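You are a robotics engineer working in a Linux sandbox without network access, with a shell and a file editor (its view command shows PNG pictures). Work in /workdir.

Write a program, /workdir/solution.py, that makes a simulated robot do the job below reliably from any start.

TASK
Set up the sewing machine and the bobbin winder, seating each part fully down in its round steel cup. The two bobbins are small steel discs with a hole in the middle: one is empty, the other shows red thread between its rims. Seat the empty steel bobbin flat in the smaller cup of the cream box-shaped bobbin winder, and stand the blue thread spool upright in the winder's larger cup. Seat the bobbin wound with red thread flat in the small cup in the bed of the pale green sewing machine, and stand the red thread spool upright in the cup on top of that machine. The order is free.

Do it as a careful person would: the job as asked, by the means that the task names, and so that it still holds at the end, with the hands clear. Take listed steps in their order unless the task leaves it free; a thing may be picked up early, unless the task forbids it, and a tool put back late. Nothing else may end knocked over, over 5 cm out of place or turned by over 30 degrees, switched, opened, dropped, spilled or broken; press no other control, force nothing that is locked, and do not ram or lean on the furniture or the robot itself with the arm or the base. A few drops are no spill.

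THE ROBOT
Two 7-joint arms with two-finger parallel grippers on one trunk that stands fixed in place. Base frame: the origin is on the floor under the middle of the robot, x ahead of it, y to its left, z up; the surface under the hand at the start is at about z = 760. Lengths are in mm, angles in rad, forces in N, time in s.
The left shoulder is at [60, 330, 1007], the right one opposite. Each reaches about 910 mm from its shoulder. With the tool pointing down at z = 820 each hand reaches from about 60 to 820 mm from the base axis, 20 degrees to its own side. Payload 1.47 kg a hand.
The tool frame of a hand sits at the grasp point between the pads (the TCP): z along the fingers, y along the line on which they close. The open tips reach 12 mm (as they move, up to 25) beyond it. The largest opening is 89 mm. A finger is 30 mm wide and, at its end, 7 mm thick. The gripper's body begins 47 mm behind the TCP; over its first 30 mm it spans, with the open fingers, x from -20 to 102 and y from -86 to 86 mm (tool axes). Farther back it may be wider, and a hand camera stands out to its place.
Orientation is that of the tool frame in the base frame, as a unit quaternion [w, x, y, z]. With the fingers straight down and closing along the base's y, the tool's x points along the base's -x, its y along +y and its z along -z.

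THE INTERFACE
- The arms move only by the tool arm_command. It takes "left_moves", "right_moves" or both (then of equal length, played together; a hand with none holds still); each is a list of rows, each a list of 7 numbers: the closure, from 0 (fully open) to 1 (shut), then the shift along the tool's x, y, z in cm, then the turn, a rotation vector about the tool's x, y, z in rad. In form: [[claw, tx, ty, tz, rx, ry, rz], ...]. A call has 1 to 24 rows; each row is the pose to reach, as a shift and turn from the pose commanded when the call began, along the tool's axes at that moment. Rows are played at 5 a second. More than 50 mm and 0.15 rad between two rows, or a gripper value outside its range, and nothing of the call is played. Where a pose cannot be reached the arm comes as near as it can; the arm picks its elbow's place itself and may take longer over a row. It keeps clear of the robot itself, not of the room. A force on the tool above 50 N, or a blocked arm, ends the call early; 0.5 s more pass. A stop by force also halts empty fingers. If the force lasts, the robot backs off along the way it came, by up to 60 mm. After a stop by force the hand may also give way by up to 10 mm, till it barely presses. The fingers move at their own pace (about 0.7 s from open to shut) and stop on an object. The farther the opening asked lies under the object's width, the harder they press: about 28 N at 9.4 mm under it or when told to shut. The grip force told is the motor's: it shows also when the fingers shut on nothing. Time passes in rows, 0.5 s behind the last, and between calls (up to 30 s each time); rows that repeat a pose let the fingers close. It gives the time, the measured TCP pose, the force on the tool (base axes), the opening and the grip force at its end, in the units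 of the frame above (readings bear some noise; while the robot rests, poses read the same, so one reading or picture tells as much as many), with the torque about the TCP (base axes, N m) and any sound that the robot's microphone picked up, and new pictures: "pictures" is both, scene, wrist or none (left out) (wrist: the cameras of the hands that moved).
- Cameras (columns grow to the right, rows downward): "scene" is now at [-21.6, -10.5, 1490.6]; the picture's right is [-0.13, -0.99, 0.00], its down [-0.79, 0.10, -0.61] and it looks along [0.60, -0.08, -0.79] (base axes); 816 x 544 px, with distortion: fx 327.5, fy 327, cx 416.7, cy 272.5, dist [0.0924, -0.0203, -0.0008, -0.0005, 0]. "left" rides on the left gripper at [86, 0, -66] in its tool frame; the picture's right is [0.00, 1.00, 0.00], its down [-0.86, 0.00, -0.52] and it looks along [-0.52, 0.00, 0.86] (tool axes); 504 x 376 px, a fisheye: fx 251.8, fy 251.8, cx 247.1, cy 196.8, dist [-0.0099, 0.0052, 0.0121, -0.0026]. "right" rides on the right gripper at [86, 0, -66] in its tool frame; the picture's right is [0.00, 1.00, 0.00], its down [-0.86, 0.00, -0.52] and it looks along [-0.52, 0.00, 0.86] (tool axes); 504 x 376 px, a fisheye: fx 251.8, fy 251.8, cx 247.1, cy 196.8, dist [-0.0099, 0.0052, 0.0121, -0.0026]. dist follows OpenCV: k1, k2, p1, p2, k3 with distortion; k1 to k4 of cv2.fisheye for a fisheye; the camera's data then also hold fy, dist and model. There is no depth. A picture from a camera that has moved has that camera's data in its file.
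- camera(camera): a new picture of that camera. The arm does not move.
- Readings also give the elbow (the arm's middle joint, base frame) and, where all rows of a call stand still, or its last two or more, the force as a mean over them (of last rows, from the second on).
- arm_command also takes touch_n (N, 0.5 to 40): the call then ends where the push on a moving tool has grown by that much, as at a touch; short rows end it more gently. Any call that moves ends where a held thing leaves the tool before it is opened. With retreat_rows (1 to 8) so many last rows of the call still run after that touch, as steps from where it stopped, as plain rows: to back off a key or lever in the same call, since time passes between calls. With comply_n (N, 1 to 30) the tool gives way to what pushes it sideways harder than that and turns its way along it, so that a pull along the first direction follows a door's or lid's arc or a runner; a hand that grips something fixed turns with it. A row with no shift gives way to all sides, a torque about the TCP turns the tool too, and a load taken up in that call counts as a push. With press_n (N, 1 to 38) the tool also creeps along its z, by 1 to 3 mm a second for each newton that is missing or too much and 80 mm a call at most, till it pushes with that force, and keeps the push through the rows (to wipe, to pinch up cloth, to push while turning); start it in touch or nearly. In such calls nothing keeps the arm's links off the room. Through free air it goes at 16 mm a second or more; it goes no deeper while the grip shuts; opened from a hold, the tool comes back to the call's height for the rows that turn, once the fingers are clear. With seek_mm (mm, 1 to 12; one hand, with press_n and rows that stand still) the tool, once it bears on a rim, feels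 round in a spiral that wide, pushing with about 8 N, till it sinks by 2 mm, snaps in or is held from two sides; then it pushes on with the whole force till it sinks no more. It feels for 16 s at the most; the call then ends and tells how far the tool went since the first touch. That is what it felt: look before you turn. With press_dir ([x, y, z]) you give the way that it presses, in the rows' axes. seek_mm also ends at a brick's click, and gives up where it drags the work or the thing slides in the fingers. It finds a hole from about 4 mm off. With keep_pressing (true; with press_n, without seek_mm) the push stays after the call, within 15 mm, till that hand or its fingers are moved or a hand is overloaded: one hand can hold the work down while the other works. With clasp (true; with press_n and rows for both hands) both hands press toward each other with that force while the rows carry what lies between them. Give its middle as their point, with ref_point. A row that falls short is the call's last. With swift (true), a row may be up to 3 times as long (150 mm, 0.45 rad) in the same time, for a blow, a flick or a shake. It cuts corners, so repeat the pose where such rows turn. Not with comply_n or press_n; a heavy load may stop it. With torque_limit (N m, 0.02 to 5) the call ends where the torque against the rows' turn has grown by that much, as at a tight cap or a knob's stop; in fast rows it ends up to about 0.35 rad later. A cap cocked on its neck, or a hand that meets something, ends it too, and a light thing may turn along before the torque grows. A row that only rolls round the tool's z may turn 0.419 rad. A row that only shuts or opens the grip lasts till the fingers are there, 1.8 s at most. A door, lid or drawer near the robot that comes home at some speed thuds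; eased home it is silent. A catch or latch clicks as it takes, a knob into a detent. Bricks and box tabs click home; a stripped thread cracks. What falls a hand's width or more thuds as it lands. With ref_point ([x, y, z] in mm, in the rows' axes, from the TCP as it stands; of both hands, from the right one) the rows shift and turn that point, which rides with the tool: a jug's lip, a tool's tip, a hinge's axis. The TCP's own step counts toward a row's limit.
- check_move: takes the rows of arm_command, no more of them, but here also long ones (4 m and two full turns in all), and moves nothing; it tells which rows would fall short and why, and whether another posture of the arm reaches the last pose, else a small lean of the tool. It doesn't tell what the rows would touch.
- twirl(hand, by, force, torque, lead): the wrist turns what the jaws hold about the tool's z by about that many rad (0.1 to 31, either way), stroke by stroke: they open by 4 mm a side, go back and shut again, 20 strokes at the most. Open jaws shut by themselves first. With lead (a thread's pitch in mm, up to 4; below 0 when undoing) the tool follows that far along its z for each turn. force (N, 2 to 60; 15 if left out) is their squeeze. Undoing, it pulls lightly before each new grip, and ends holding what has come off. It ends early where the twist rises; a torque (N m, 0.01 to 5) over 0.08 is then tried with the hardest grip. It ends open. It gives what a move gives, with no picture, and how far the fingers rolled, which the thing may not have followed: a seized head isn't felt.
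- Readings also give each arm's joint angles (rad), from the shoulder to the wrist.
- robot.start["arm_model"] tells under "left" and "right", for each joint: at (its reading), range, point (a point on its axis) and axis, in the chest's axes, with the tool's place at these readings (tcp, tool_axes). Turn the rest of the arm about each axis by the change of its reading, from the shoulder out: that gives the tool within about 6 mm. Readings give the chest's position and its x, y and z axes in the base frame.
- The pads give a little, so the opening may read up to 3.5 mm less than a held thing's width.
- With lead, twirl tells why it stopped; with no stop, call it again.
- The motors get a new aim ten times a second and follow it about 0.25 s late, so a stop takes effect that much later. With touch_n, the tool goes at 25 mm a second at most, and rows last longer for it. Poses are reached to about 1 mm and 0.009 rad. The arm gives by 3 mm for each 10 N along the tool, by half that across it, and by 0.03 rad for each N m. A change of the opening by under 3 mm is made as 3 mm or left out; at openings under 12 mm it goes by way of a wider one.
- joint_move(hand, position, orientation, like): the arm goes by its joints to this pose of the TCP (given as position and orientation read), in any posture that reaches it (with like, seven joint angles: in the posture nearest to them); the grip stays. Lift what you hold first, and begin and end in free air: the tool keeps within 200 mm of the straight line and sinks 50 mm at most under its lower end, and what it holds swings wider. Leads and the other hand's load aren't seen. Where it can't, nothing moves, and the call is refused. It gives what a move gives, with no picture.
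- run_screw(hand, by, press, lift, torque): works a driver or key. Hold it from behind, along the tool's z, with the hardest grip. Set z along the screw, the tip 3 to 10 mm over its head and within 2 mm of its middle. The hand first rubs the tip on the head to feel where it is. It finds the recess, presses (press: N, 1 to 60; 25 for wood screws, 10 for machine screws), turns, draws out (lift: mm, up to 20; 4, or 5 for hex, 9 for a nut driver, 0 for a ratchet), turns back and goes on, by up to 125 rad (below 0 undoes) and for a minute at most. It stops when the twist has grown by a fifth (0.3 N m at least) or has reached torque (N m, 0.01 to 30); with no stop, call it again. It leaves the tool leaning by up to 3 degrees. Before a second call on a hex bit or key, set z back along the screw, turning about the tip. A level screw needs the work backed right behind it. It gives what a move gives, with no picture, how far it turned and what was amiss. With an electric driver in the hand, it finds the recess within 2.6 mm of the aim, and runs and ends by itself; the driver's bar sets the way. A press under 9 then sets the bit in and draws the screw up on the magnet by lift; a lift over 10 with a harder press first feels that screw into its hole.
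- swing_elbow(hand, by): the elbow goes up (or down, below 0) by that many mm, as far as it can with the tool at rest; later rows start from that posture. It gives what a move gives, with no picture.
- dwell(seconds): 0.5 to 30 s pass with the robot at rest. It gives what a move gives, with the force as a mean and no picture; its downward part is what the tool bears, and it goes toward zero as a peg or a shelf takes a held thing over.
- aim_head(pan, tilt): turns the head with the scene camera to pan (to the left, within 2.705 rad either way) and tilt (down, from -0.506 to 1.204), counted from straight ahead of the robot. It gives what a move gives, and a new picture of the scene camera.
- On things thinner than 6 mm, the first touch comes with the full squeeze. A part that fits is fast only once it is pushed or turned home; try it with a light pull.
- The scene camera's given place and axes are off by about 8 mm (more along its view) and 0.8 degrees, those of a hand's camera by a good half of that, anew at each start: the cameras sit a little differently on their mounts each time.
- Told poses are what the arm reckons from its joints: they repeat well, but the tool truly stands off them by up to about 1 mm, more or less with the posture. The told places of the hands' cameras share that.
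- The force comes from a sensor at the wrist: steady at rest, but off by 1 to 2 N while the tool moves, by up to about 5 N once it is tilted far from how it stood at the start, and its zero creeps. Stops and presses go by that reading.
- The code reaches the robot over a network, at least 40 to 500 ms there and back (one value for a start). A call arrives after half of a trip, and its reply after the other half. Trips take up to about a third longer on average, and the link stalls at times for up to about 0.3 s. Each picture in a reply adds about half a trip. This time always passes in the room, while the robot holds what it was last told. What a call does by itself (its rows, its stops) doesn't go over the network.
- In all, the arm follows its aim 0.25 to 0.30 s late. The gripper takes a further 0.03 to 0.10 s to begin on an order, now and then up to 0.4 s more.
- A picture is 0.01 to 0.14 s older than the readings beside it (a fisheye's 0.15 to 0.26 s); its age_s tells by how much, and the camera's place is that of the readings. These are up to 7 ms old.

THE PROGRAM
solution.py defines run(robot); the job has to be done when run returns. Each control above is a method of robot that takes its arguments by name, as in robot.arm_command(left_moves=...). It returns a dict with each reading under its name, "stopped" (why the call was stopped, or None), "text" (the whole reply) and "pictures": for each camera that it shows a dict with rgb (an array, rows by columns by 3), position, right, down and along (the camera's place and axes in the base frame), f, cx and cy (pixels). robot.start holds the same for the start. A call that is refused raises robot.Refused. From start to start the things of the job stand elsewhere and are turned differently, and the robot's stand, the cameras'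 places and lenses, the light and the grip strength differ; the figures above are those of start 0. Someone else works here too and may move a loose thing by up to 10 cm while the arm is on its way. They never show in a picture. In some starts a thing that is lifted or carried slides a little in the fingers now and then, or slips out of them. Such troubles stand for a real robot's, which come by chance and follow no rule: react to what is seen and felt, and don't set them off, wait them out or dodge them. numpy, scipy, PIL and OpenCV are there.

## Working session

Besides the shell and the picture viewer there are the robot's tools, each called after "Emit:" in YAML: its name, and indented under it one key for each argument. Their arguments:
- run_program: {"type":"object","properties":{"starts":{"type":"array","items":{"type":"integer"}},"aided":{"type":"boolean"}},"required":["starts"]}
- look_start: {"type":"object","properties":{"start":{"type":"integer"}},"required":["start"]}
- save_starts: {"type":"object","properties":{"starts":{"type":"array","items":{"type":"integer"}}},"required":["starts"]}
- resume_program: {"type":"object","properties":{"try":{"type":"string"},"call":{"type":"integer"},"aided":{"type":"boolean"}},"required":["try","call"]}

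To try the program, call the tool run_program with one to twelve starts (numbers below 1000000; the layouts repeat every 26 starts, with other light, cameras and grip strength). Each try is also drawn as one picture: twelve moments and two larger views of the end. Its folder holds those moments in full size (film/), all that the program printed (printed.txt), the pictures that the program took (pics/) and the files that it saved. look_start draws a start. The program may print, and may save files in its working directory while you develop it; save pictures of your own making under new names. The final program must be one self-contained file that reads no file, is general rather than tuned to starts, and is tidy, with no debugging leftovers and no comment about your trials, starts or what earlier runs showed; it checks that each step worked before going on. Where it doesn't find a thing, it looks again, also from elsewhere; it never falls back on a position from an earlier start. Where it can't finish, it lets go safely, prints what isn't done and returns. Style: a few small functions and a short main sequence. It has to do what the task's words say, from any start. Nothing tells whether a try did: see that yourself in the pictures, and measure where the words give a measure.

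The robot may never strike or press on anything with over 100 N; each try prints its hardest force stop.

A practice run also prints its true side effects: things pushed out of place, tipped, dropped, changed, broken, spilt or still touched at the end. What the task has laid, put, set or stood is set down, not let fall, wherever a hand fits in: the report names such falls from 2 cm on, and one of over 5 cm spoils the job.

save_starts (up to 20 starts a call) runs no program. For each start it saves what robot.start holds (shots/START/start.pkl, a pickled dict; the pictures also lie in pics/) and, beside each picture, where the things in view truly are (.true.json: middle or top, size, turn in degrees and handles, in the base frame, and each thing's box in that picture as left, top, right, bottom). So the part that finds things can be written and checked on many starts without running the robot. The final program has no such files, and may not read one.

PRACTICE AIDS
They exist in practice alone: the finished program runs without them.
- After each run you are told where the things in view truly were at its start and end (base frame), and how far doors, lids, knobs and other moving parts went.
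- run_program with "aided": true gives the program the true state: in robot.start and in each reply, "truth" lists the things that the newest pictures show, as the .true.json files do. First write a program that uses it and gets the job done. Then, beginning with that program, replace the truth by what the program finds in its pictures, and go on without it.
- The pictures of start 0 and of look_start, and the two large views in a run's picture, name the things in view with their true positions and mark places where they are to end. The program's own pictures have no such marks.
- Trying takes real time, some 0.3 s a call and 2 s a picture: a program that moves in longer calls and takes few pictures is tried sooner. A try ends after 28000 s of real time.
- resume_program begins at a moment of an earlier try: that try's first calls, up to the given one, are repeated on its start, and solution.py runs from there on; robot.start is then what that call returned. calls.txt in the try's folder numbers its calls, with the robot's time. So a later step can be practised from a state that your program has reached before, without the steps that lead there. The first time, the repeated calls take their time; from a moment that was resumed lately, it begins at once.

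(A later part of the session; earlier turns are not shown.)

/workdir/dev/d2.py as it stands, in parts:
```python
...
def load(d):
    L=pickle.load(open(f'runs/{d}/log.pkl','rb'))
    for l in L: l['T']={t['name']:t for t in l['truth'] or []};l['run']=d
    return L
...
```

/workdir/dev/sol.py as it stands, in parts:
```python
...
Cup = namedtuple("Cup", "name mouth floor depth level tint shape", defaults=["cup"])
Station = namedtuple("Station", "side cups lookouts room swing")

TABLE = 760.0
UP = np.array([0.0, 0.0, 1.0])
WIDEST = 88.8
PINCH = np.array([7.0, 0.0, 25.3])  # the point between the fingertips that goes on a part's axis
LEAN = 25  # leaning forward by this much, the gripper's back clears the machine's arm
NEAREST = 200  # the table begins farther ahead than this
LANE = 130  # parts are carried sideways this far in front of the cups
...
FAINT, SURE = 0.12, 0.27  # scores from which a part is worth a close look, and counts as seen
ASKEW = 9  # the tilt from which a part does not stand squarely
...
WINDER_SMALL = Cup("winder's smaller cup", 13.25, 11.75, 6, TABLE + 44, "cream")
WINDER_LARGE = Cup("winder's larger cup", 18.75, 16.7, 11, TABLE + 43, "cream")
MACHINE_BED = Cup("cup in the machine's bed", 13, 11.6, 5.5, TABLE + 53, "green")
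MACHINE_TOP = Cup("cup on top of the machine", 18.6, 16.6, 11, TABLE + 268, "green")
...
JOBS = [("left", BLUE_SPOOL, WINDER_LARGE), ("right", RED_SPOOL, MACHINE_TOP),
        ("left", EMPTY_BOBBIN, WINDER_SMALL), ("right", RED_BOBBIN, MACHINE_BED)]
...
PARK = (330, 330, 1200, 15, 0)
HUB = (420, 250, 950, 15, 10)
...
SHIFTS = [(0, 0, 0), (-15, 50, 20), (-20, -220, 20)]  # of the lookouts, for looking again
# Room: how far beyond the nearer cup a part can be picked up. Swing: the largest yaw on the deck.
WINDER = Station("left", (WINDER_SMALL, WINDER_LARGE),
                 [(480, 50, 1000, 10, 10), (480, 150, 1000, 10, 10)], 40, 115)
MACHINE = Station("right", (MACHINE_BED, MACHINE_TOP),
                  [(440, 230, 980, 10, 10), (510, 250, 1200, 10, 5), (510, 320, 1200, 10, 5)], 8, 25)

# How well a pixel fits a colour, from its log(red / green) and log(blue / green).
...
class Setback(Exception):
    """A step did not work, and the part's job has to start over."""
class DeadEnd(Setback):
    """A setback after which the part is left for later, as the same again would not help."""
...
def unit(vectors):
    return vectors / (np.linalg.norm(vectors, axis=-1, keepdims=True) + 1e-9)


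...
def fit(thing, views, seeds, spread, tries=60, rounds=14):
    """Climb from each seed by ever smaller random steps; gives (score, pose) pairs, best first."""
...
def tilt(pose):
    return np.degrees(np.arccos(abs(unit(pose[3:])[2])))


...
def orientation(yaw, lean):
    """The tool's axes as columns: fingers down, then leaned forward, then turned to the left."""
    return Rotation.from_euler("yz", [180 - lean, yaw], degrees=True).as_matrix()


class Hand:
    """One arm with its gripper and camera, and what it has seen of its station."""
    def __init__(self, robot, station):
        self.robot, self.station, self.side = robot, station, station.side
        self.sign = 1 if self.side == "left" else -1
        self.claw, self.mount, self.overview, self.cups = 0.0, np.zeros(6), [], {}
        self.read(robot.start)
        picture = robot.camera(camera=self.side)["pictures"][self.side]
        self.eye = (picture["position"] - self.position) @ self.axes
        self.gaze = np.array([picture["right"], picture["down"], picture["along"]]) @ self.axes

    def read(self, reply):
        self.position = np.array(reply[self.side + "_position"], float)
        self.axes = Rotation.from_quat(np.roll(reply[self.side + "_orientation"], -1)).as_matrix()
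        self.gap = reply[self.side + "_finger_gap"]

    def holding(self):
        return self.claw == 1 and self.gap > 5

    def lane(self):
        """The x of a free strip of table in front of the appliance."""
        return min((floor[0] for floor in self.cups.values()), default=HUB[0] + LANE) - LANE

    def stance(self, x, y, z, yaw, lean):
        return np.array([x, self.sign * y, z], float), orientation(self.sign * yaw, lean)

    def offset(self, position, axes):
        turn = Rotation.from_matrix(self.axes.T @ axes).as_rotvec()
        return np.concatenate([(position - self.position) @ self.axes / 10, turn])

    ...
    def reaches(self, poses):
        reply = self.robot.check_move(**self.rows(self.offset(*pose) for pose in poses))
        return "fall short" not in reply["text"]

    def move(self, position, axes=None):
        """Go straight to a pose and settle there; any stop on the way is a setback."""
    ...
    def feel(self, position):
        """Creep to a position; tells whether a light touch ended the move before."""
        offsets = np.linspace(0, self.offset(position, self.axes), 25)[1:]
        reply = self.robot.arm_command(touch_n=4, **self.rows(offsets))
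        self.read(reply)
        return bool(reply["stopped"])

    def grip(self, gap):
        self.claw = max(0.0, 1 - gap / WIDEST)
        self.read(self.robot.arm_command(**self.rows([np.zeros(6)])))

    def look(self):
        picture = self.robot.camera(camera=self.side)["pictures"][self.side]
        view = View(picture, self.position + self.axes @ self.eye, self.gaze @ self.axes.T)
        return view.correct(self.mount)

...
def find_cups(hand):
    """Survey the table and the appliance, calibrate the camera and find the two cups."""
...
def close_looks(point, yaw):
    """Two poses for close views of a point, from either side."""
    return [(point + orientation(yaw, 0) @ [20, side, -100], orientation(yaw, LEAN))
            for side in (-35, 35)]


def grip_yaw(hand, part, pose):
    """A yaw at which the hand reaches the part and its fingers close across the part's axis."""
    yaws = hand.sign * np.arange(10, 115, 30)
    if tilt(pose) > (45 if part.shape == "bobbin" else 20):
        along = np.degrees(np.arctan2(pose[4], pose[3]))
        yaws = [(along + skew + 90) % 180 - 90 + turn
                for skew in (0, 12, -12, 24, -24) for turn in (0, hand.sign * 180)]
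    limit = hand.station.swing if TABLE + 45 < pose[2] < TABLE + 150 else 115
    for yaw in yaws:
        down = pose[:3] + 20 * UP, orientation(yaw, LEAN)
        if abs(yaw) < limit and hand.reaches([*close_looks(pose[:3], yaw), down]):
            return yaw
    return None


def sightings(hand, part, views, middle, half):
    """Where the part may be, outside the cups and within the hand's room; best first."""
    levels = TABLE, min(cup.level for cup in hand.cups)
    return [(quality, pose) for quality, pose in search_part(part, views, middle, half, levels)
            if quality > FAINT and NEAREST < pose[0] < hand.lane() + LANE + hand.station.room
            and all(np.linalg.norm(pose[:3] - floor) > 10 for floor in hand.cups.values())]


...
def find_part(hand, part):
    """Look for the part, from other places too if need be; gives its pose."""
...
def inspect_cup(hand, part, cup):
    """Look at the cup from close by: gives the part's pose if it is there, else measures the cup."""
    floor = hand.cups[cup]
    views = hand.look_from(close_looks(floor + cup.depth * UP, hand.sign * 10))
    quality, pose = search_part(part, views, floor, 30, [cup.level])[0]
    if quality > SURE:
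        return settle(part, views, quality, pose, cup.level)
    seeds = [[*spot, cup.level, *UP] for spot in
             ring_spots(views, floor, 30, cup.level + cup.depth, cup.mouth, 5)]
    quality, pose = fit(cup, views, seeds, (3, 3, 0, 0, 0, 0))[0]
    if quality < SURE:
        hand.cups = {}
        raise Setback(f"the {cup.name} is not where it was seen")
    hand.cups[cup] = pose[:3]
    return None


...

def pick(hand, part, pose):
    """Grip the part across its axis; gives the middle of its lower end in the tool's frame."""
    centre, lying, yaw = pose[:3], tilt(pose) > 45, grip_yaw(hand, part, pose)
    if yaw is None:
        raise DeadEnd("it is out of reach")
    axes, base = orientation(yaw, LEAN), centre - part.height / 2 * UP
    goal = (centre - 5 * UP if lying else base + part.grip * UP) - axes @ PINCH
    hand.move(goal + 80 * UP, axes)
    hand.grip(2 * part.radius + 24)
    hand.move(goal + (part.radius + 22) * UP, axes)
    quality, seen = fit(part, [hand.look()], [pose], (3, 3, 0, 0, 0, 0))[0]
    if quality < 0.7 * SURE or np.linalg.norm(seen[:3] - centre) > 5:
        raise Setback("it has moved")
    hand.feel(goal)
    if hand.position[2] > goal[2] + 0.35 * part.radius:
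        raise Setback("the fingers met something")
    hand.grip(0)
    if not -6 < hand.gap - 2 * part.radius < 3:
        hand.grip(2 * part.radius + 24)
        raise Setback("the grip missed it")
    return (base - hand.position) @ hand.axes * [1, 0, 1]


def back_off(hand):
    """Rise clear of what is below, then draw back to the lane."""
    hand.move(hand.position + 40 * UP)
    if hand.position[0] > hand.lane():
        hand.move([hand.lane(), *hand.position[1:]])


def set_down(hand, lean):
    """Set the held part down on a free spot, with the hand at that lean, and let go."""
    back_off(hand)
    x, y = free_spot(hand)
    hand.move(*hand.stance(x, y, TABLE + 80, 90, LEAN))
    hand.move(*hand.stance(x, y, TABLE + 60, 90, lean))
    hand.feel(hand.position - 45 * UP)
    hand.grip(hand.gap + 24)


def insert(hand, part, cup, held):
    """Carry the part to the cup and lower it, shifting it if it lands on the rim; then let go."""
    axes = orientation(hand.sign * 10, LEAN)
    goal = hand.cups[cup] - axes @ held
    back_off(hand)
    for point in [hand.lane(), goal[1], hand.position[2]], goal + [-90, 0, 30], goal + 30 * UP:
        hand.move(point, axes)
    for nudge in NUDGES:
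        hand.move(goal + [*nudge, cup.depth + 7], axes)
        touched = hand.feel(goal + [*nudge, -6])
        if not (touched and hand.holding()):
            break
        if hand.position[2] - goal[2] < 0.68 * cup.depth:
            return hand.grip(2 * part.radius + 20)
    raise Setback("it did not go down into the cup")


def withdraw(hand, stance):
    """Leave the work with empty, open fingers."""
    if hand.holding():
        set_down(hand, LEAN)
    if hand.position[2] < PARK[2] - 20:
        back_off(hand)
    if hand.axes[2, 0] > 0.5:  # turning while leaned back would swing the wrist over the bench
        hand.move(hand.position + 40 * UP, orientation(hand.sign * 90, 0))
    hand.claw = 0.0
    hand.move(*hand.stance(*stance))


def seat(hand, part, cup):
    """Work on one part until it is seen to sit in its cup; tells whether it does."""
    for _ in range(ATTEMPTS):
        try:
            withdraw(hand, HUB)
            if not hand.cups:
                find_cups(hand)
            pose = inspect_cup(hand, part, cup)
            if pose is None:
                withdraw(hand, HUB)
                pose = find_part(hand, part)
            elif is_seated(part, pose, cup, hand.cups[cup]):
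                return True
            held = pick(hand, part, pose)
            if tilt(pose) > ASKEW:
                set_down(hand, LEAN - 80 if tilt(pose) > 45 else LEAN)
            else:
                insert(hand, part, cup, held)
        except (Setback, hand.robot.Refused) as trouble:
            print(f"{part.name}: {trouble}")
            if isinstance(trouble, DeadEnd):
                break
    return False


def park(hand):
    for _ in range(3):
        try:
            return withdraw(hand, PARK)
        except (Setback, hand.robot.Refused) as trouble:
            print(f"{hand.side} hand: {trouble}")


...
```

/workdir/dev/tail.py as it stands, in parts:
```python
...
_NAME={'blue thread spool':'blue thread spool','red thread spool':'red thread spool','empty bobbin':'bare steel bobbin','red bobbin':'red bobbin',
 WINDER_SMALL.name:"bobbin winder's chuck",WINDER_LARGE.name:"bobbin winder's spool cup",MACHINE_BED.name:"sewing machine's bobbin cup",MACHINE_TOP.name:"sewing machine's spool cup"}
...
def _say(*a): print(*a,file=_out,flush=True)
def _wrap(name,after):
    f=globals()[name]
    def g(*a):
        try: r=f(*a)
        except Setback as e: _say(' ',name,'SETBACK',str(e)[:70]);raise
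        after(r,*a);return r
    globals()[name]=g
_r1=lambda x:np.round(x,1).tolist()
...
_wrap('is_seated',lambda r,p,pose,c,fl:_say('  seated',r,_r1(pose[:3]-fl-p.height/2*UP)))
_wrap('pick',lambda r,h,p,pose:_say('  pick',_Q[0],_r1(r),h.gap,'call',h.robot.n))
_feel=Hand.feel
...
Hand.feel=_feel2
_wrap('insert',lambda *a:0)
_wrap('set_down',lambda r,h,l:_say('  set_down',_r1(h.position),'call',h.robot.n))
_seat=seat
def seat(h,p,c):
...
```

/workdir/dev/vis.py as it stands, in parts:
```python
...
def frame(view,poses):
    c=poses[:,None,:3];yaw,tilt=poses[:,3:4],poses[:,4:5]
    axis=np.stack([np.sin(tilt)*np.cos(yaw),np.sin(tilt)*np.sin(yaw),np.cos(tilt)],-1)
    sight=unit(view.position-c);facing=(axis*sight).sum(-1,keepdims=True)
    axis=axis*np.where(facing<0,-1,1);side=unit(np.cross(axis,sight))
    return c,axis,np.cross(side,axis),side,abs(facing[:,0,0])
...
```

Emit:
run_program:
  starts: [45]
  aided: true

```text
start 45: the program ran to its end; ended at 161 s after 80 calls; force stops 0; side effects: none; picture: runs/017_start45/film.png
truly, at the start (base frame, mm): bare steel bobbin middle [405.0, 186.0, 766.0], turned -63.0 degrees; bobbin winder's chuck top [555.0, 90.0, 804.0], turned -90.0 degrees; blue thread spool middle [383.0, 72.0, 781.0], turned 54.0 degrees; bobbin winder's spool cup top [555.0, 10.0, 803.0], turned -90.0 degrees; red bobbin middle [363.0, -254.0, 766.0], turned -83.0 degrees; sewing machine's bobbin cup top [514.0, -290.0, 813.0], turned -90.0 degrees; red thread spool middle [274.0, -486.0, 781.0], turned 87.0 degrees; sewing machine's spool cup top [576.0, -340.0, 1028.0], turned -90.0 degrees; button press lever middle [579.0, 298.0, 1082.0], turned to 0.0 degrees (shut 0.0, open 66.0); sewing machine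 sew key middle [536.0, -198.0, 925.0], slid to -0.0 (shut 0.0, open 2.0)
truly, at the end (base frame, mm): bare steel bobbin middle [405.0, 186.0, 766.0], turned -63.0 degrees; bobbin winder's chuck top [555.0, 90.0, 804.0], turned -90.0 degrees; blue thread spool middle [383.0, 72.0, 781.0], turned 54.0 degrees; bobbin winder's spool cup top [555.0, 10.0, 803.0], turned -90.0 degrees; red bobbin middle [363.0, -254.0, 766.0], turned -83.0 degrees; sewing machine's bobbin cup top [514.0, -290.0, 813.0], turned -90.0 degrees; red thread spool middle [274.0, -486.0, 781.0], turned 87.0 degrees; sewing machine's spool cup top [576.0, -340.0, 1028.0], turned -90.0 degrees; button press lever middle [579.0, 298.0, 1082.0], turned to 0.0 degrees (shut 0.0, open 66.0); sewing machine sew key middle [536.0, -198.0, 925.0], slid to -0.0 (shut 0.0, open 2.0); sewing machine hand wheel middle [576.0, -536.0, 970.0], turned to -0.0 degrees (shut 0.0, open 180.0); sewing machine foot lifter middle [576.0, -153.0, 943.0], turned to 40.0 degrees (shut 0.0, open 40.0); sewing machine middle [576.0, -330.0, 899.0], turned -90.0 degrees; button press ram middle [651.0, 329.0, 937.0], slid to 0.0 (shut 0.0, open 76.0); sewing machine switch middle [518.0, -470.0, 850.0], turned to -7.0 degrees (shut -7.0, open 7.0); sewing machine presser foot middle [578.0, -198.0, 852.0], slid to 16.0 (shut 0.0, open 16.0)
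truly, parts that move: button press lever turns from 0 (shut) to 66 (open) degrees: 0 at the start, 0 to 0 on the way, 0 at the end; sewing machine sew key slides from 0 (shut) to 2 (open) mm: -0 at the start, -0 to -0 on the way, -0 at the end; button press ram slides from 0 (shut) to 76 (open) mm: 0 at the start, 0 to 0 on the way, 0 at the end; bobbin winder spindle turns from 0 (shut) to 90 (open) degrees: -0 at the start, -0 to -0 on the way, -0 at the end; bobbin winder switch turns from -7 (shut) to 7 (open) degrees: -7 at the start, -7 to -7 on the way, -7 at the end; sewing machine foot lifter turns from 0 (shut) to 40 (open) degrees: 40 at the start, 40 to 40 on the way, 40 at the end; sewing machine hand wheel turns from 0 (shut) to 180 (open) degrees: -0 at the start, -0 to -0 on the way, -0 at the end; sewing machine switch turns from -7 (shut) to 7 (open) degrees: -7 at the start, -7 to -7 on the way, -7 at the end
.16 -2.37] [54.1, 363.0, 1302.9]
(380, 226, 900, 90, 0) [381. 226. 901.] [ 0.22 -0.37  0.09  2.61  0.04  0.9  -1.29] [4.1, 338.0, 1299.1]
(420, 250, 950, 15, 10) [420. 250. 950.] [ 0.39 -0.44 -0.12  2.55 -0.19  0.88 -2.5 ] [-9.0, 364.9, 1294.1]
(330, 330, 1200, 15, 0) [ 330.  330. 1199.] [ 0.37 -0.6  -0.2   1.88 -0.12  1.85 -2.71] [-51.0, 384.0, 1278.0]
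start [ 290. -262. 1291.] [ 1.29 -0.59 -0.44  1.47 -0.3   2.2  -2.4 ] [47.0, -455.0, 1276.9]
park [ 330. -330. 1199.] [ 1.15 -0.79 -0.54  1.84 -0.41  1.99 -2.29] [12.0, -503.1, 1245.0]
hub [ 420. -250.  952.] [ 1.23 -0.69 -0.85  2.51 -0.7   1.09 -2.09] [44.1, -493.0, 1256.0]
(390, 300, 1000, 15, 0) [ 390. -300.  999.] [ 1.18 -0.82 -0.82  2.38 -0.58  1.42 -2.24] [23.0, -520.0, 1233.9]
(390, 230, 900, 60, 0) [ 390. -230.  901.] [ 1.14 -0.49 -0.82  2.56 -0.42  0.97 -1.46] [51.0, -441.9, 1283.0]
(390, 230, 900, 120, 0) [ 390. -230.  900.] [ 0.94 -0.41 -0.63  2.57 -0.3   0.93 -0.52] [39.0, -409.8, 1293.0]
(420, 400, 930, 30, 25) [ 419. -400.  931.] [ 0.78 -0.86 -0.85  2.73 -1.13  0.95 -1.94] [-54.0, -499.1, 1224.2]
(390, 230, 880, 15, 15) [ 390. -230.  880.] [ 1.18 -0.62 -0.84  2.74 -0.88  0.82 -1.87] [41.9, -475.8, 1265.9]
(400, 100, 930, 10, 25) [ 400. -100.  930.] [ 1.38 -0.38 -0.62  2.54 -0.82  0.82 -1.65] [76.8, -403.1, 1295.1]
(390, 140, 900, 10, -15) [ 390. -140.  900.] [ 1.72 -0.16 -1.25  2.27  0.01  1.12 -2.48] [114.2, -352.8, 1298.9]
hub [ 420. -250.  950.] [ 1.18 -0.65 -0.82  2.52 -0.66  1.05 -2.12] [37.9, -482.0, 1262.1]
(380, 226, 900, 10, 25) [ 380. -226.  900.] [ 1.02 -0.72 -0.64  2.86 -1.01  0.79 -1.82] [1.2, -484.0, 1254.8]
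(380, 226, 900, 50, 25) [ 380. -226.  900.] [ 1.   -0.44 -0.44  2.67 -0.77  0.99 -1.19] [35.3, -411.1, 1291.9]
(380, 226, 900, 90, 25) [ 381. -226.  900.] [ 0.96 -0.2  -0.4   2.44 -0.48  1.18 -0.75] [69.1, -351.9, 1304.1]
(380, 226, 900, 90, 0) [ 380. -226.  900.] [ 0.96 -0.45 -0.62  2.6  -0.33  0.94 -1.  ] [34.0, -420.1, 1290.0]
(380, 226, 900, 90, -30) [ 380. -226.  900.] [ 1.04 -0.69 -1.03  2.7  -0.08  0.78 -1.4 ] [15.9, -496.0, 1249.9]
(380, 226, 900, 90, -55) [ 380. -226.  900.] [ 1.15 -0.94 -1.41  2.72  0.05  0.76 -1.7 ] [12.0, -562.0, 1187.0]
(380, 226, 900, 90, 0) [ 380. -226.  900.] [ 0.93 -0.44 -0.6   2.6  -0.3   0.93 -1.01] [32.2, -417.0, 1290.0]
(420, 250, 950, 15, 10) [ 420. -250.  950.] [ 1.12 -0.61 -0.76  2.52 -0.62  1.03 -2.15] [32.0, -469.1, 1269.0]
(330, 330, 1200, 15, 0) [ 330. -330. 1199.] [ 1.04 -0.75 -0.51  1.85 -0.36  1.95 -2.36] [-1.9, -487.0, 1252.1]
```

```bash
cd /workdir && head -22 runs/017_start45/printed.txt; python3 - <<'EOF'
import pickle,numpy as np
from scipy.spatial.transform import Rotation as R
L=pickle.load(open('runs/015_start45/log.pkl','rb'))
for l in L[:75]:
    if l['side']=='left':
        z=l['R'][:,2];y=l['R'][:,1]
        print(l['call'],l['tag'][:1],np.round(l['p']),'yaw %.0f'%np.degrees(np.arctan2(-y[0],y[1])))
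EOF
```

```text
start [ 313.   70. 1259.] [ 0.68 -0.18  0.1   1.36  0.02  1.96 -2.36] [55.9, 326.9, 1304.9]
park [ 330.  330. 1200.] [ 0.5  -0.61 -0.27  1.87 -0.16  1.86 -2.65] [-44.9, 403.9, 1276.1]
hub [419. 250. 950.] [ 0.53 -0.45 -0.25  2.55 -0.26  0.9  -2.44] [-4.0, 383.0, 1293.1]
(390, 300, 1000, 15, 0) [ 390.  300. 1000.] [ 0.51 -0.53 -0.35  2.41 -0.18  1.24 -2.62] [-24.0, 397.9, 1283.8]
(390, 230, 900, 60, 0) [390. 230. 900.] [ 0.44 -0.34 -0.15  2.58 -0.06  0.89 -1.75] [19.0, 358.1, 1300.9]
(390, 230, 900, 120, 0) [390. 230. 900.] [ 0.29 -0.33  0.01  2.58  0.    0.89 -0.76] [16.2, 343.0, 1301.0]
(420, 400, 930, 30, 25) [420. 400. 930.] [ 0.23 -0.6  -0.39  2.79 -0.7   0.61 -2.24] [-58.0, 378.9, 1275.9]
(390, 230, 880, 15, 15) [390. 230. 880.] [ 0.58 -0.44 -0.25  2.79 -0.44  0.62 -2.19] [1.0, 384.0, 1294.0]
(400, 100, 930, 10, 25) [400. 100. 930.] [ 0.66 -0.31  0.05  2.57 -0.54  0.67 -1.86] [27.2, 353.0, 1301.9]
(390, 140, 900, 10, -15) [391. 140. 900.] [ 0.72 -0.05 -0.28  2.27  0.15  1.13 -2.61] [95.9, 316.9, 1302.0]
hub [419. 250. 950.] [ 0.55 -0.45 -0.27  2.55 -0.26  0.9  -2.43] [-2.2, 383.7, 1293.0]
(380, 226, 900, 10, 25) [381. 226. 899.] [ 0.44 -0.61 -0.07  2.92 -0.55  0.52 -2.15] [-52.0, 386.9, 1276.9]
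(380, 226, 900, 50, 25) [380. 226. 900.] [ 0.31 -0.43  0.23  2.71 -0.46  0.83 -1.43] [-15.1, 341.2, 1295.1]
(380, 226, 900, 90, 25) [380. 226. 900.] [ 0.21 -0.2   0.32  2.45 -0.35  1.13 -0.86] [48.1, 314.9, 1303.9]
(380, 226, 900, 90, 0) [380. 227. 900.] [ 0.24 -0.37  0.08  2.61  0.03  0.89 -1.28] [4.2, 339.0, 1298.8]
(380, 226, 900, 90, -30) [380. 226. 900.] [ 0.31 -0.39 -0.27  2.69  0.56  0.88 -1.88] [2.9, 363.0, 1297.0]
(380, 226, 900, 90, -55) [379. 226. 900.] [ 0.35 -0.21 -0.57  2.64  0.92  1.16 -2.37] [54.1, 363.0, 1302.9]
(380, 226, 900, 90, 0) [381. 226. 901.] [ 0.22 -0.37  0.09  2.61  0.04  0.9  -1.29] [4.1, 338.0, 1299.1]
(420, 250, 950, 15, 10) [420. 250. 950.] [ 0.39 -0.44 -0.12  2.55 -0.19  0.88 -2.5 ] [-9.0, 364.9, 1294.1]
(330, 330, 1200, 15, 0) [ 330.  330. 1199.] [ 0.37 -0.6  -0.2   1.88 -0.12  1.85 -2.71] [-51.0, 384.0, 1278.0]
start [ 290. -262. 1291.] [ 1.29 -0.59 -0.44  1.47 -0.3   2.2  -2.4 ] [47.0, -455.0, 1276.9]
park [ 330. -330. 1199.] [ 1.15 -0.79 -0.54  1.84 -0.41  1.99 -2.29] [12.0, -503.1, 1245.0]
8 ['survey'] [ 390.  299. 1000.] yaw 15
10 ['survey'] [389. 230. 900.] yaw 60
12 ['survey'] [390. 230. 900.] yaw 120
14 ['survey'] [420. 400. 931.] yaw 30
16 ['survey'] [390. 230. 879.] yaw 15
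18 ['survey'] [401. 100. 931.] yaw 10
20 ['survey'] [390. 141. 900.] yaw 10
22 ['survey'] [ 480.   49. 1000.] yaw 10
24 ['survey'] [ 480.  150. 1000.] yaw 10
28 ['survey'] [ 390.  300. 1000.] yaw 15
30 ['survey'] [390. 230. 899.] yaw 60
32 ['survey'] [390. 230. 900.] yaw 120
34 ['survey'] [419. 400. 930.] yaw 30
36 ['survey'] [390. 230. 880.] yaw 15
38 ['survey'] [400. 101. 931.] yaw 10
40 ['survey'] [391. 140. 900.] yaw 10
44 ['find_part'] [391. 148. 871.] yaw 10
46 ['find_part'] [380. 218. 872.] yaw 10
51 ['pick'] [401. 186. 825.] yaw 10
56 ['survey'] [ 390.  300. 1000.] yaw 15
58 ['survey'] [390. 230. 899.] yaw 60
60 ['survey'] [390. 229. 900.] yaw 120
62 ['survey'] [420. 400. 930.] yaw 30
64 ['survey'] [390. 230. 879.] yaw 15
66 ['survey'] [400. 100. 930.] yaw 10
68 ['survey'] [390. 140. 900.] yaw 10
72 ['find_part'] [488. 167. 872.] yaw 10
74 ['find_part'] [474. 236. 871.] yaw 10
79 ['pick'] [497. 205. 824.] yaw 10
157 ['survey'] [ 390.  300. 1000.] yaw 15
159 ['survey'] [390. 230. 900.] yaw 60
161 ['survey'] [390. 230. 900.] yaw 120
163 ['survey'] [420. 400. 929.] yaw 30
165 ['survey'] [390. 230. 880.] yaw 15
167 ['survey'] [399. 100. 930.] yaw 10
169 ['survey'] [391. 140. 900.] yaw 10
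171 ['survey'] [ 480.   50. 1000.] yaw 10
173 ['survey'] [ 480.  151. 1000.] yaw 10
176 ['inspect_cup'] [542. -28. 913.] yaw 10
178 ['inspect_cup'] [529.  42. 914.] yaw 10
184 ['survey'] [ 390.  300. 1000.] yaw 15
186 ['survey'] [390. 230. 900.] yaw 60
188 ['survey'] [390. 230. 900.] yaw 120
190 ['survey'] [419. 401. 930.] yaw 30
192 ['survey'] [390. 230. 879.] yaw 15
194 ['survey'] [400. 100. 931.] yaw 10
196 ['survey'] [390. 140. 900.] yaw 10
200 ['find_part'] [370.  34. 901.] yaw 10
202 ['find_part'] [358. 104. 902.] yaw 10
207 ['pick'] [379.  73. 843.] yaw 10
221 ['inspect_cup'] [542. -27. 914.] yaw 10
223 ['inspect_cup'] [529.  43. 913.] yaw 10
```

```bash
cd /workdir && python3 - <<'EOF'
import pickle,numpy as np
for s in 39,45,48,49,66:
  print('==',s)
  L=pickle.load(open(f'runs/015_start{s}/log.pkl','rb'))
  for l in L:
    if l['tag'][0]=='pick':
        z=l['R'][:,2];y=l['R'][:,1]
        print(l['side'],l['job'],l['call'],np.round(l['p']),'yaw %.0f'%np.degrees(np.arctan2(-y[0],y[1])))
EOF
sed -n 325,352p runs/015_start45/calls.txt; grep -h set_down runs/015_start*/dev.txt
```

```text
== 39
left blue thread spool 51 [410. 406. 843.] yaw 10
left bare steel bobbin 88 [451. 206. 826.] yaw 10
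right red bobbin 147 [406. -58. 826.] yaw -10
left blue thread spool 217 [427. 271. 833.] yaw -86
left blue thread spool 301 [425. 217. 834.] yaw -4
right red thread spool 484 [ 322. -494.  843.] yaw -10
right red bobbin 634 [ 388. -140.  823.] yaw 87
== 45
left bare steel bobbin 51 [401. 186. 825.] yaw 10
left bare steel bobbin 79 [497. 205. 824.] yaw 10
right red bobbin 139 [ 357. -253.  825.] yaw -10
left blue thread spool 207 [379.  73. 843.] yaw 10
right red thread spool 286 [ 273. -481.  844.] yaw -70
left bare steel bobbin 341 [378. 162. 824.] yaw -81
right red bobbin 476 [ 340. -182.  823.] yaw 75
== 48
left blue thread spool 51 [460. 357. 843.] yaw 10
right red thread spool 110 [ 444. -478.  843.] yaw -10
left bare steel bobbin 148 [500. 207. 825.] yaw 10
right red bobbin 186 [ 430. -108.  824.] yaw -10
left blue thread spool 256 [425. 159. 834.] yaw -85
right red thread spool 364 [ 388. -151.  834.] yaw 79
right red bobbin 615 [ 370. -280.  823.] yaw 83
left blue thread spool 782 [421. 229. 834.] yaw -10
left blue thread spool 828 [422. 208. 845.] yaw 7
left bare steel bobbin 1103 [421. 193. 825.] yaw 10
== 49
left blue thread spool 51 [517. 284. 844.] yaw 10
left blue thread spool 79 [448. 252. 843.] yaw 10
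right red thread spool 138 [ 409. -196.  844.] yaw -10
left bare steel bobbin 175 [503. 183. 825.] yaw 10
right red bobbin 212 [ 453. -167.  825.] yaw -10
left blue thread spool 282 [470. 164. 834.] yaw -85
left blue thread spool 357 [472. 224. 834.] yaw 13
left blue thread spool 437 [473. 234. 834.] yaw 16
right red thread spool 541 [ 432. -281.  834.] yaw -90
right red thread spool 584 [ 431. -145.  843.] yaw -10
left bare steel bobbin 670 [475. 200. 825.] yaw 10
left bare steel bobbin 720 [475. 200. 825.] yaw 10
left bare steel bobbin 789 [474. 200. 826.] yaw 10
left bare steel bobbin 844 [475. 199. 826.] yaw 10
right red bobbin 899 [ 433. -196.  823.] yaw -93
right red bobbin 942 [ 428. -306.  825.] yaw -10
== 66
right red thread spool 53 [ 399. -207.  843.] yaw -10
left bare steel bobbin 111 [421. 163. 825.] yaw 10
left bare steel bobbin 139 [343. 158. 826.] yaw 10
right red bobbin 171 [ 400. -272.  826.] yaw -10
left blue thread spool 237 [458. 311. 844.] yaw 10
right red thread spool 313 [ 336. -220.  833.] yaw -89
right red thread spool 356 [ 331. -304.  843.] yaw -10
left bare steel bobbin 432 [349. 155. 826.] yaw 10
left bare steel bobbin 472 [428. 149. 825.] yaw 10
right red bobbin 528 [ 332. -138.  824.] yaw -98
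right red bobbin 571 [ 337. -182.  826.] yaw -10
325 694.8 s arm_command
326 695.3 s camera
327 698.1 s arm_command
328 698.6 s camera
329 701.1 s arm_command
330 718.8 s check_move
331 719.2 s check_move
332 723.3 s arm_command
333 723.8 s camera
334 725.8 s arm_command
335 726.3 s camera
336 731.7 s check_move
337 737.6 s arm_command
338 739.2 s arm_command
339 740.8 s arm_command
340 742.7 s arm_command
341 743.2 s camera
342 749.3 s arm_command
343 750.8 s arm_command
344 752.6 s arm_command
345 755.8 s arm_command
346 757.0 s arm_command
347 760.2 s arm_command
348 765.1 s arm_command
349 766.8 s arm_command
350 768.4 s arm_command
351 771.4 s arm_command
352 773.6 s arm_command
  set_down [427.1, 215.3, 796.7] call 225
  set_down [424.5, 238.9, 799.2] call 308
  set_down [383.7, -226.9, 792.5] call 642
  set_down [376.3, 226.2, 793.4] call 349
  set_down [330.1, -296.7, 796.7] call 484
  set_down [424.8, 219.7, 807.4] call 264
  set_down [385.5, -199.6, 804.3] call 372
  set_down [380.5, -246.6, 793.4] call 623
  set_down [423.5, 207.8, 811.8] call 789
  set_down [422.0, 219.3, 800.2] call 835
  set_down [473.6, 223.4, 800.3] call 290
  set_down [473.2, 234.1, 802.1] call 364
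  set_down [474.0, 250.2, 801.1] call 444
  set_down [434.7, -159.9, 792.8] call 548
  set_down [433.8, -320.9, 787.2] call 906
  set_down [334.8, -319.4, 796.5] call 320
  set_down [341.6, -200.1, 786.7] call 535
```

```bash
cd /workdir && cp dev/sol.py dev/sol_v2.py && python3 - <<'EOF'
import re
s=open('dev/sol.py').read()
def rep(a,b):
    global s
    assert s.count(a)==1,(s.count(a),a)
    s=s.replace(a,b)
rep('"side cups lookouts room swing"','"side cups lookouts room roof"')
rep('''WIDEST = 88.8
''','''SHOULDER = (60, 330)
WIDEST = 88.8
BODY = np.array([[x, side * y, z] for side in (-1, 1)  # the gripper's corners, in the tool's frame
                 for x, y, z in [(-20, 86, -47), (20, 86, -77), (102, 25, -77)]])
''')
rep('''NEAREST = 200 ''','''YAW = 10  # the usual yaw of a working hand
NEAREST = 200 ''')
rep('''# Room: how far beyond the nearer cup a part can be picked up. Swing: the largest yaw on the deck.
WINDER = Station("left", (WINDER_SMALL, WINDER_LARGE),
                 [(480, 50, 1000, 10, 10), (480, 150, 1000, 10, 10)], 40, 115)
MACHINE = Station("right", (MACHINE_BED, MACHINE_TOP),
                  [(440, 230, 980, 10, 10), (510, 250, 1200, 10, 5), (510, 320, 1200, 10, 5)], 8, 25)
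''','''# Room: how far beyond the nearer cup the hand may go for a part that lies lower than the roof.
WINDER = Station("left", (WINDER_SMALL, WINDER_LARGE),
                 [(480, 50, 1000, 10, 10), (480, 150, 1000, 10, 10)], 48, TABLE + 40)
MACHINE = Station("right", (MACHINE_BED, MACHINE_TOP),
                  [(440, 230, 980, 10, 10), (510, 250, 1200, 10, 5), (510, 320, 1200, 10, 5)],
                  16, TABLE + 150)
''')
rep('''        self.read(robot.start)
''','''        self.favourite_yaw = YAW
        self.read(robot.start)
''')
rep('''    def stance(self, x''','''    def wall(self):
        """The x from which the appliance and its neighbours are in the way."""
        return self.lane() + LANE + self.station.room

    def stance(self, x''')
a=s.index('def grip_yaw');b=s.index('def sightings')
s=s[:a]+'''def grip_yaw(hand, part, pose):
    """The best yaw at which the hand has the room and the reach to grip the part, or None."""
    def drawback(yaw):
        if tilt(pose) < (45 if part.shape == "bobbin" else 20):
            return abs(hand.sign * yaw - hand.favourite_yaw)
        skew = abs((yaw - np.degrees(np.arctan2(pose[4], pose[3])) + 90) % 180 - 90)
        by_its_ends = 102 - skew if part.shape == "spool" and tilt(pose) > 70 else 90
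        return min(skew, by_its_ends)

    # Turned much farther inward than the bearing from the shoulder, the wrist is at its end.
    bearing = np.degrees(np.arctan2(hand.sign * pose[1] - SHOULDER[1], pose[0] - SHOULDER[0]))
    for yaw in sorted(hand.sign * np.arange(bearing - 12, 115, 5), key=drawback):
        poses = [*close_looks(pose[:3], yaw), (pose[:3] + 20 * UP, orientation(yaw, LEAN))]
        front = max(position[0] + (BODY @ axes[0]).max() for position, axes in poses)
        if (front < hand.wall() or pose[2] > hand.station.roof) and hand.reaches(poses):
            return yaw
    return None


'''+s[b:]
rep('NEAREST < pose[0] < hand.lane() + LANE + hand.station.room','NEAREST < pose[0] < hand.wall() - 8')
rep('close_looks(floor + cup.depth * UP, hand.sign * 10)','close_looks(floor + cup.depth * UP, hand.sign * YAW)')
rep('orientation(hand.sign * 10, LEAN)','orientation(hand.sign * YAW, LEAN)')
a=s.index('def pick');b=s.index('def back_off')
s=s[:a]+'''def held_across(hand, part):
    return -6 < hand.gap - 2 * part.radius < 3


def pick(hand, part, pose):
    """Grip the part; gives the middle of its lower end in the tool's frame."""
    centre, lying, yaw = pose[:3], tilt(pose) > 45, grip_yaw(hand, part, pose)
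    if yaw is None:
        raise DeadEnd("it is out of reach")
    axes, base = orientation(yaw, LEAN), centre - part.height / 2 * UP
    goal = (centre - 5 * UP if lying else base + part.grip * UP) - axes @ PINCH
    endwise = abs(unit(pose[3:]) @ axes[:, 1])
    opening = 2 * part.radius * np.sqrt(1 - endwise ** 2) + part.height * endwise + 24
    hand.move(goal + 80 * UP, axes)
    hand.grip(opening)
    hand.move(goal + (part.radius + 22) * UP, axes)
    quality, seen = fit(part, [hand.look()], [pose], (3, 3, 0, 0, 0, 0))[0]
    if quality < 0.7 * SURE or np.linalg.norm(seen[:3] - centre) > 5:
        raise Setback("it has moved")
    hand.feel(goal)
    if hand.position[2] > goal[2] + 0.35 * part.radius:
        hand.favourite_yaw = 2 * YAW + 90 - hand.favourite_yaw
        raise Setback("the fingers met something")
    hand.favourite_yaw = YAW
    hand.grip(0)
    if not (held_across(hand, part) or lying and hand.holding()):
        hand.grip(opening)
        raise Setback("the grip missed it")
    return (base - hand.position) @ hand.axes * [1, 0, 1]


'''+s[b:]
rep('''    hand.move(*hand.stance(x, y, TABLE + 80, 90, LEAN))
    hand.move(*hand.stance(x, y, TABLE + 60, 90, lean))''','''    hand.move(*hand.stance(x, y, TABLE + 80, YAW + 90, LEAN))
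    hand.move(*hand.stance(x, y, TABLE + 60, YAW + 90, lean))''')
rep('orientation(hand.sign * 90, 0))','orientation(hand.sign * (YAW + 90), 0))')
rep('''            if tilt(pose) > ASKEW:
                set_down(hand, LEAN - 80 if tilt(pose) > 45 else LEAN)
            else:
                insert(hand, part, cup, held)
''','''            if tilt(pose) < ASKEW:
                insert(hand, part, cup, held)
            else:  # stand it up, or else move it to where that can be done
                set_down(hand, LEAN - 80 if tilt(pose) > 45 and held_across(hand, part) else LEAN)
''')
open('dev/sol.py','w').write(s)
EOF
cat > dev/probe.py <<'EOF'

def run(robot):
  for st in WINDER,MACHINE:
    h=Hand(robot,st)
    s=h.side
    def J(tag):
        r=robot.dwell(seconds=0.5);print(tag,np.round(r[s+'_position']),np.round(r[s+'_joint angles'],2),np.round(r[s+'_elbow']))
    h.move(*h.stance(*PARK))
    for x in 334,475:
      for y in 160,320:
        h.move(*h.stance(*HUB))
        h.move(*h.stance(x,y,860,100,25))
        h.move(*h.stance(x,y,835,100,-55));J((x,y))
        print(np.degrees(np.linalg.norm(h.offset(*h.stance(x,y,835,100,-55))[3:])))
        h.move(*h.stance(x,y,900,100,0))
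    for x,y in (300,60),(500,0),(450,250),(350,400),(500,500):
        h.move(*h.stance(*HUB))
        b=np.degrees(np.arctan2(y-330,x-60))-12
        for p in close_looks(np.array([x,h.sign*y,790.]),h.sign*b):
            if h.reaches([p]): h.move(*p);J((x,y,round(b)))
            else: print('no',x,y)
    h.move(*h.stance(*HUB));J('hub')
    h.move(*h.stance(*PARK))
EOF
cat dev/sol.py dev/probe.py > solution.py; python3 -c "
import pickle,json,glob
for i in range(26):
    t=json.load(open(glob.glob(f'shots/{i}/pics/*scene*.true.json')[0]))
    t=t if isinstance(t,list) else t.get('things',t)
    print(i,[ (x.get('top') or x.get('centre')) for x in t if 'bobbin cup' in x['name']],end='; ')
"
```

```text
0 [[564.0, -240.0, 813.0]]; 1 [[564.0, -240.0, 813.0]]; 2 [[514.0, -240.0, 813.0]]; 3 [[564.0, -290.0, 813.0]]; 4 [[614.0, -240.0, 813.0]]; 5 [[614.0, -290.0, 813.0]]; 6 [[514.0, -240.0, 813.0]]; 7 [[564.0, -240.0, 813.0]]; 8 [[614.0, -240.0, 813.0]]; 9 [[564.0, -240.0, 813.0]]; 10 [[564.0, -190.0, 813.0]]; 11 [[564.0, -240.0, 813.0]]; 12 [[514.0, -290.0, 813.0]]; 13 [[564.0, -240.0, 813.0]]; 14 [[514.0, -240.0, 813.0]]; 15 [[564.0, -190.0, 813.0]]; 16 [[564.0, -190.0, 813.0]]; 17 [[614.0, -190.0, 813.0]]; 18 [[564.0, -240.0, 813.0]]; 19 [[514.0, -290.0, 813.0]]; 20 [[614.0, -240.0, 813.0]]; 21 [[614.0, -290.0, 813.0]]; 22 [[564.0, -290.0, 813.0]]; 23 [[614.0, -290.0, 813.0]]; 24 [[564.0, -290.0, 813.0]]; 25 [[564.0, -290.0, 813.0]]; 
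```

Emit:
run_program:
  starts: [4]
  aided: true

```text
start 4: the program ran to its end; ended at 212 s after 120 calls; force stops 0; side effects: none; picture: runs/018_start4/film.png
truly, at the start (base frame, mm): bare steel bobbin middle [513.0, 208.0, 766.0], turned 92.0 degrees; bobbin winder's chuck top [655.0, 140.0, 804.0], turned -90.0 degrees; blue thread spool middle [541.0, 312.0, 781.0], turned 94.0 degrees; bobbin winder's spool cup top [655.0, 60.0, 803.0], turned -90.0 degrees; red bobbin middle [495.0, -212.0, 766.0], turned -115.0 degrees; sewing machine's bobbin cup top [614.0, -240.0, 813.0], turned -90.0 degrees; red thread spool middle [505.0, -282.0, 781.0], turned -46.0 degrees; sewing machine's spool cup top [676.0, -290.0, 1028.0], turned -90.0 degrees; button press lever middle [679.0, 348.0, 1082.0], turned to 0.0 degrees (shut 0.0, open 66.0); sewing machine sew key middle [636.0, -148.0, 925.0], slid to -0.0 (shut 0.0, open 2.0)
truly, at the end (base frame, mm): bare steel bobbin middle [513.0, 208.0, 766.0], turned 92.0 degrees; bobbin winder's chuck top [655.0, 140.0, 804.0], turned -90.0 degrees; blue thread spool middle [541.0, 312.0, 781.0], turned 94.0 degrees; bobbin winder's spool cup top [655.0, 60.0, 803.0], turned -90.0 degrees; red bobbin middle [495.0, -212.0, 766.0], turned -115.0 degrees; sewing machine's bobbin cup top [614.0, -240.0, 813.0], turned -90.0 degrees; red thread spool middle [505.0, -282.0, 781.0], turned -46.0 degrees; sewing machine's spool cup top [676.0, -290.0, 1028.0], turned -90.0 degrees; button press lever middle [679.0, 348.0, 1082.0], turned to 0.0 degrees (shut 0.0, open 66.0); sewing machine hand wheel middle [676.0, -486.0, 970.0], turned to -0.0 degrees (shut 0.0, open 180.0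); sewing machine sew key middle [636.0, -148.0, 925.0], slid to -0.0 (shut 0.0, open 2.0)
truly, parts that move: button press lever turns from 0 (shut) to 66 (open) degrees: 0 at the start, 0 to 0 on the way, 0 at the end; sewing machine sew key slides from 0 (shut) to 2 (open) mm: -0 at the start, -0 to -0 on the way, -0 at the end; bobbin winder switch turns from -7 (shut) to 7 (open) degrees: -7 at the start, -7 to -7 on the way, -7 at the end; bobbin winder spindle turns from 0 (shut) to 90 (open) degrees: -0 at the start, -0 to -0 on the way, -0 at the end; button press ram slides from 0 (shut) to 76 (open) mm: 0 at the start, 0 to 0 on the way, 0 at the end; sewing machine foot lifter turns from 0 (shut) to 40 (open) degrees: 40 at the start, 40 to 40 on the way, 40 at the end; sewing machine needle bar slides from 0 (shut) to 15 (open) mm: 0.3 at the start, 0.3 to 0.3 on the way, 0.3 at the end; sewing machine presser foot slides from 0 (shut) to 16 (open) mm: 16 at the start, 16 to 16 on the way, 16 at the end
46  0.37 -3.  ] [  30.  473. 1267.]
(300, 60, -60) [321.  94. 890.] [ 1.34 -0.7  -0.84  2.9  -0.72  0.44 -3.05] [  62.  495. 1255.]
(500, 0, -49) [462.  -8. 889.] [ 2.58 -0.24 -1.92  2.35 -0.43  0.3  -3.01] [ 160.  335. 1287.]
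(500, 0, -49) [513.  38. 890.] [ 2.4  -0.44 -1.87  2.27 -0.66  0.39 -3.  ] [ 195.  386. 1266.]
(450, 250, -24) [417. 226. 890.] [ 1.16 -0.75 -1.04  2.8  -1.1   0.57 -2.54] [  29.  513. 1240.]
(450, 250, -24) [446. 290. 890.] [ 1.12 -0.82 -1.2   2.73 -1.1   0.6  -2.76] [  16.  532. 1221.]
(350, 400, 2) [331. 364. 889.] [ 0.48 -1.37 -0.89  3.1  -1.12  1.02 -2.57] [-169.  497. 1097.]
(350, 400, 2) [329. 435. 890.] [ 0.36 -1.42 -1.07  3.01 -1.18  1.07 -2.83] [-192.  473. 1076.]
(500, 500, 9) [485. 463. 891.] [ 0.98 -0.7  -1.36  2.55 -1.18  0.6  -2.47] [   4.  508. 1239.]
(500, 500, 9) [475. 531. 890.] [ 0.93 -0.79 -1.44  2.48 -1.18  0.64 -2.68] [ -20.  525. 1218.]
hub [421. 250. 952.] [ 1.15 -0.63 -0.79  2.52 -0.64  1.04 -2.13] [  35.  476. 1265.]
(334, 160) [ 334. -160.  835.] [ 1.31 -0.92 -1.5   3.04  0.28  0.17 -1.83] [  51. -566. 1188.]
0.5779257551453152
(334, 320) [ 334. -320.  835.] [ 0.8  -0.88 -1.6   2.82 -0.03  0.79 -1.94] [ -60. -530. 1192.]
0.4130013527708988
(475, 160) [ 475. -160.  835.] [ 0.46  0.2  -0.44  2.44  1.45  1.02 -2.52] [ 164. -303. 1285.]
0.2043252060897468
(475, 320) [ 476. -320.  835.] [ 0.03  0.29 -0.46  2.31  1.13  1.28 -2.59] [ 191. -349. 1274.]
0.24616380104406144
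(300, 60, -60) [320. -95. 890.] [ 1.34 -0.69 -0.83  2.9  -0.72  0.44 -3.06] [  60. -495. 1255.]
(300, 60, -60) [260. -60. 890.] [ 1.44 -0.74 -0.71  2.95 -0.82  0.47 -2.75] [  72. -501. 1250.]
(500, 0, -49) [513. -38. 890.] [ 2.44 -0.39 -1.9   2.28 -0.58  0.36 -3.06] [ 189. -375. 1271.]
(500, 0, -49) [461.   8. 890.] [ 2.45 -0.39 -1.79  2.33 -0.76  0.38 -2.77] [ 187. -369. 1273.]
(450, 250, -24) [ 446. -290.  890.] [ 1.16 -0.88 -1.22  2.72 -1.16  0.68 -2.71] [  19. -546. 1207.]
(450, 250, -24) [ 418. -226.  890.] [ 1.22 -0.83 -1.1   2.79 -1.18  0.64 -2.49] [  35. -533. 1223.]
(350, 400, 2) [ 329. -435.  889.] [ 0.38 -1.48 -1.09  3.02 -1.23  1.12 -2.8 ] [-191. -481. 1058.]
(350, 400, 2) [ 331. -364.  890.] [ 0.52 -1.44 -0.93  3.1  -1.17  1.09 -2.56] [-167. -509. 1077.]
(500, 500, 9) [ 474. -533.  890.] [ 0.96 -0.93 -1.44  2.47 -1.28  0.77 -2.62] [ -29. -548. 1188.]
(500, 500, 9) [ 485. -462.  890.] [ 1.04 -0.84 -1.38  2.54 -1.3   0.72 -2.42] [  -3. -539. 1209.]
hub [ 420. -250.  950.] [ 1.29 -0.71 -0.89  2.5  -0.74  1.12 -2.04] [  52. -501. 1250.]
```

```bash
cd /workdir && head -10 runs/018_start4/printed.txt
```

```text
(334, 160) [334. 160. 835.] [ 1.31 -0.82 -1.36  3.    0.7   0.23 -2.12] [  56.  543. 1215.]
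0.37636959124538555
(334, 320) [334. 320. 834.] [ 0.81 -0.66 -1.51  2.81  0.29  0.82 -2.18] [ -25.  495. 1240.]
0.23353513837551243
(475, 160) [475. 160. 835.] [ 0.2   0.18 -0.16  2.44  1.42  0.97 -2.5 ] [ 164.  318. 1286.]
0.13549951032523536
(475, 320) [475. 320. 835.] [-0.17  0.27 -0.24  2.32  1.09  1.22 -2.57] [ 183.  364. 1276.]
0.2258408462140206
(300, 60, -60) [259.  60. 890.] [ 1.22 -0.67 -0.43  2.99 -0.46  0.37 -3.  ] [  30.  473. 1267.]
(300, 60, -60) [321.  94. 890.] [ 1.34 -0.7  -0.84  2.9  -0.72  0.44 -3.05] [  62.  495. 1255.]
```

```bash
cd /workdir && python3 - <<'EOF'
s=open('dev/sol.py').read()
a="hand.sign * np.arange(bearing - 12, 115, 5)"
assert a in s
s=s.replace(a,"hand.sign * np.arange(max(bearing - 12, -30), 115, 5)")
open('dev/sol.py','w').write(s)
t=open('dev/tail.py').read()
t=t.replace("""_say('  pick',_Q[0],_r1(r),h.gap,'call',h.robot.n))""","""_say('  pick',_Q[0],_r1(r),h.gap,'at',np.round(pose[:2]).tolist(),'yaw %.0f'%(h.sign*np.degrees(np.arctan2(-h.axes[0,1],h.axes[1,1]))),'call',h.robot.n))""")
t=t.replace("""_wrap('insert',lambda *a:0)""","""_wrap('insert',lambda *a:0)
_wrap('grip_yaw',lambda r,h,p,pose:r is None and _say('  no yaw',np.round(pose,1).tolist()))
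_wrap('withdraw',lambda r,h,s:h.robot.last[h.side+'_elbow'][2]<1180 and _say('  ODD POSTURE',h.robot.last[h.side+'_joint angles']))""")
open('dev/tail.py','w').write(t)
EOF
cat > dev/scramble.py <<'EOF'

_run2=_run
def _run(robot):
    hands={st.side:Hand(robot,st) for st in (WINDER,MACHINE)}
    for h in hands.values(): park(h)
    rng=np.random.default_rng(int(robot.start['left_position'][0]*10))
    for side,part,cup in JOBS:
        h=hands[side];_CUR[0]=_NAME[part.name]
        if part.shape=='bobbin' and rng.random()<.6: continue
        _say('SCRAMBLE',part.name)
        try:
            withdraw(h,HUB)
            if not h.cups: find_cups(h)
            try: pick(h,part,find_part(h,part))
            except Setback: withdraw(h,HUB);pick(h,part,find_part(h,part))
            back_off(h)
            others=[np.array(t.get('centre',t.get('top'))) for n,t in _TRUTH.items() if n!=_NAME[part.name] and (t.get('centre') or t.get('top'))]
            for _ in range(99):
                x,y,yaw=h.lane()+LANE-rng.uniform(65,200),rng.uniform(150,420),rng.uniform(95,190)
                if all(np.linalg.norm(o[:2]-[x,h.sign*y])>75 for o in others if o[2]<800) and np.hypot(x-60,y-330)>330: break
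            _say('  lay',round(x),round(y),round(yaw))
            h.move(*h.stance(h.lane()-50,y,TABLE+130,90,0));h.move(*h.stance(h.lane()-50,y,TABLE+130,yaw,-60))
            h.move(*h.stance(x,y,TABLE+130,yaw,-60));h.move(*h.stance(x,y,TABLE+60,yaw,-60));h.feel(h.position-45*UP);h.grip(h.gap+24)
            h.move(h.position+90*UP);h.move(*h.stance(h.lane()-50,y,TABLE+130,yaw,-60));h.move(*h.stance(h.lane()-50,y,TABLE+130,90,0))
        except Setback as e: _say('scramble failed',e)
        park(h);_TRUTH[_NAME[part.name]]['centre']=[x,h.sign*y,770]
    _say('SCRAMBLED',robot.n)
    robot.start=robot.last;_run2(robot)
EOF
cp dev/sol.py solution.py; python3 -c "import solution"
```

```text
(no output)
```

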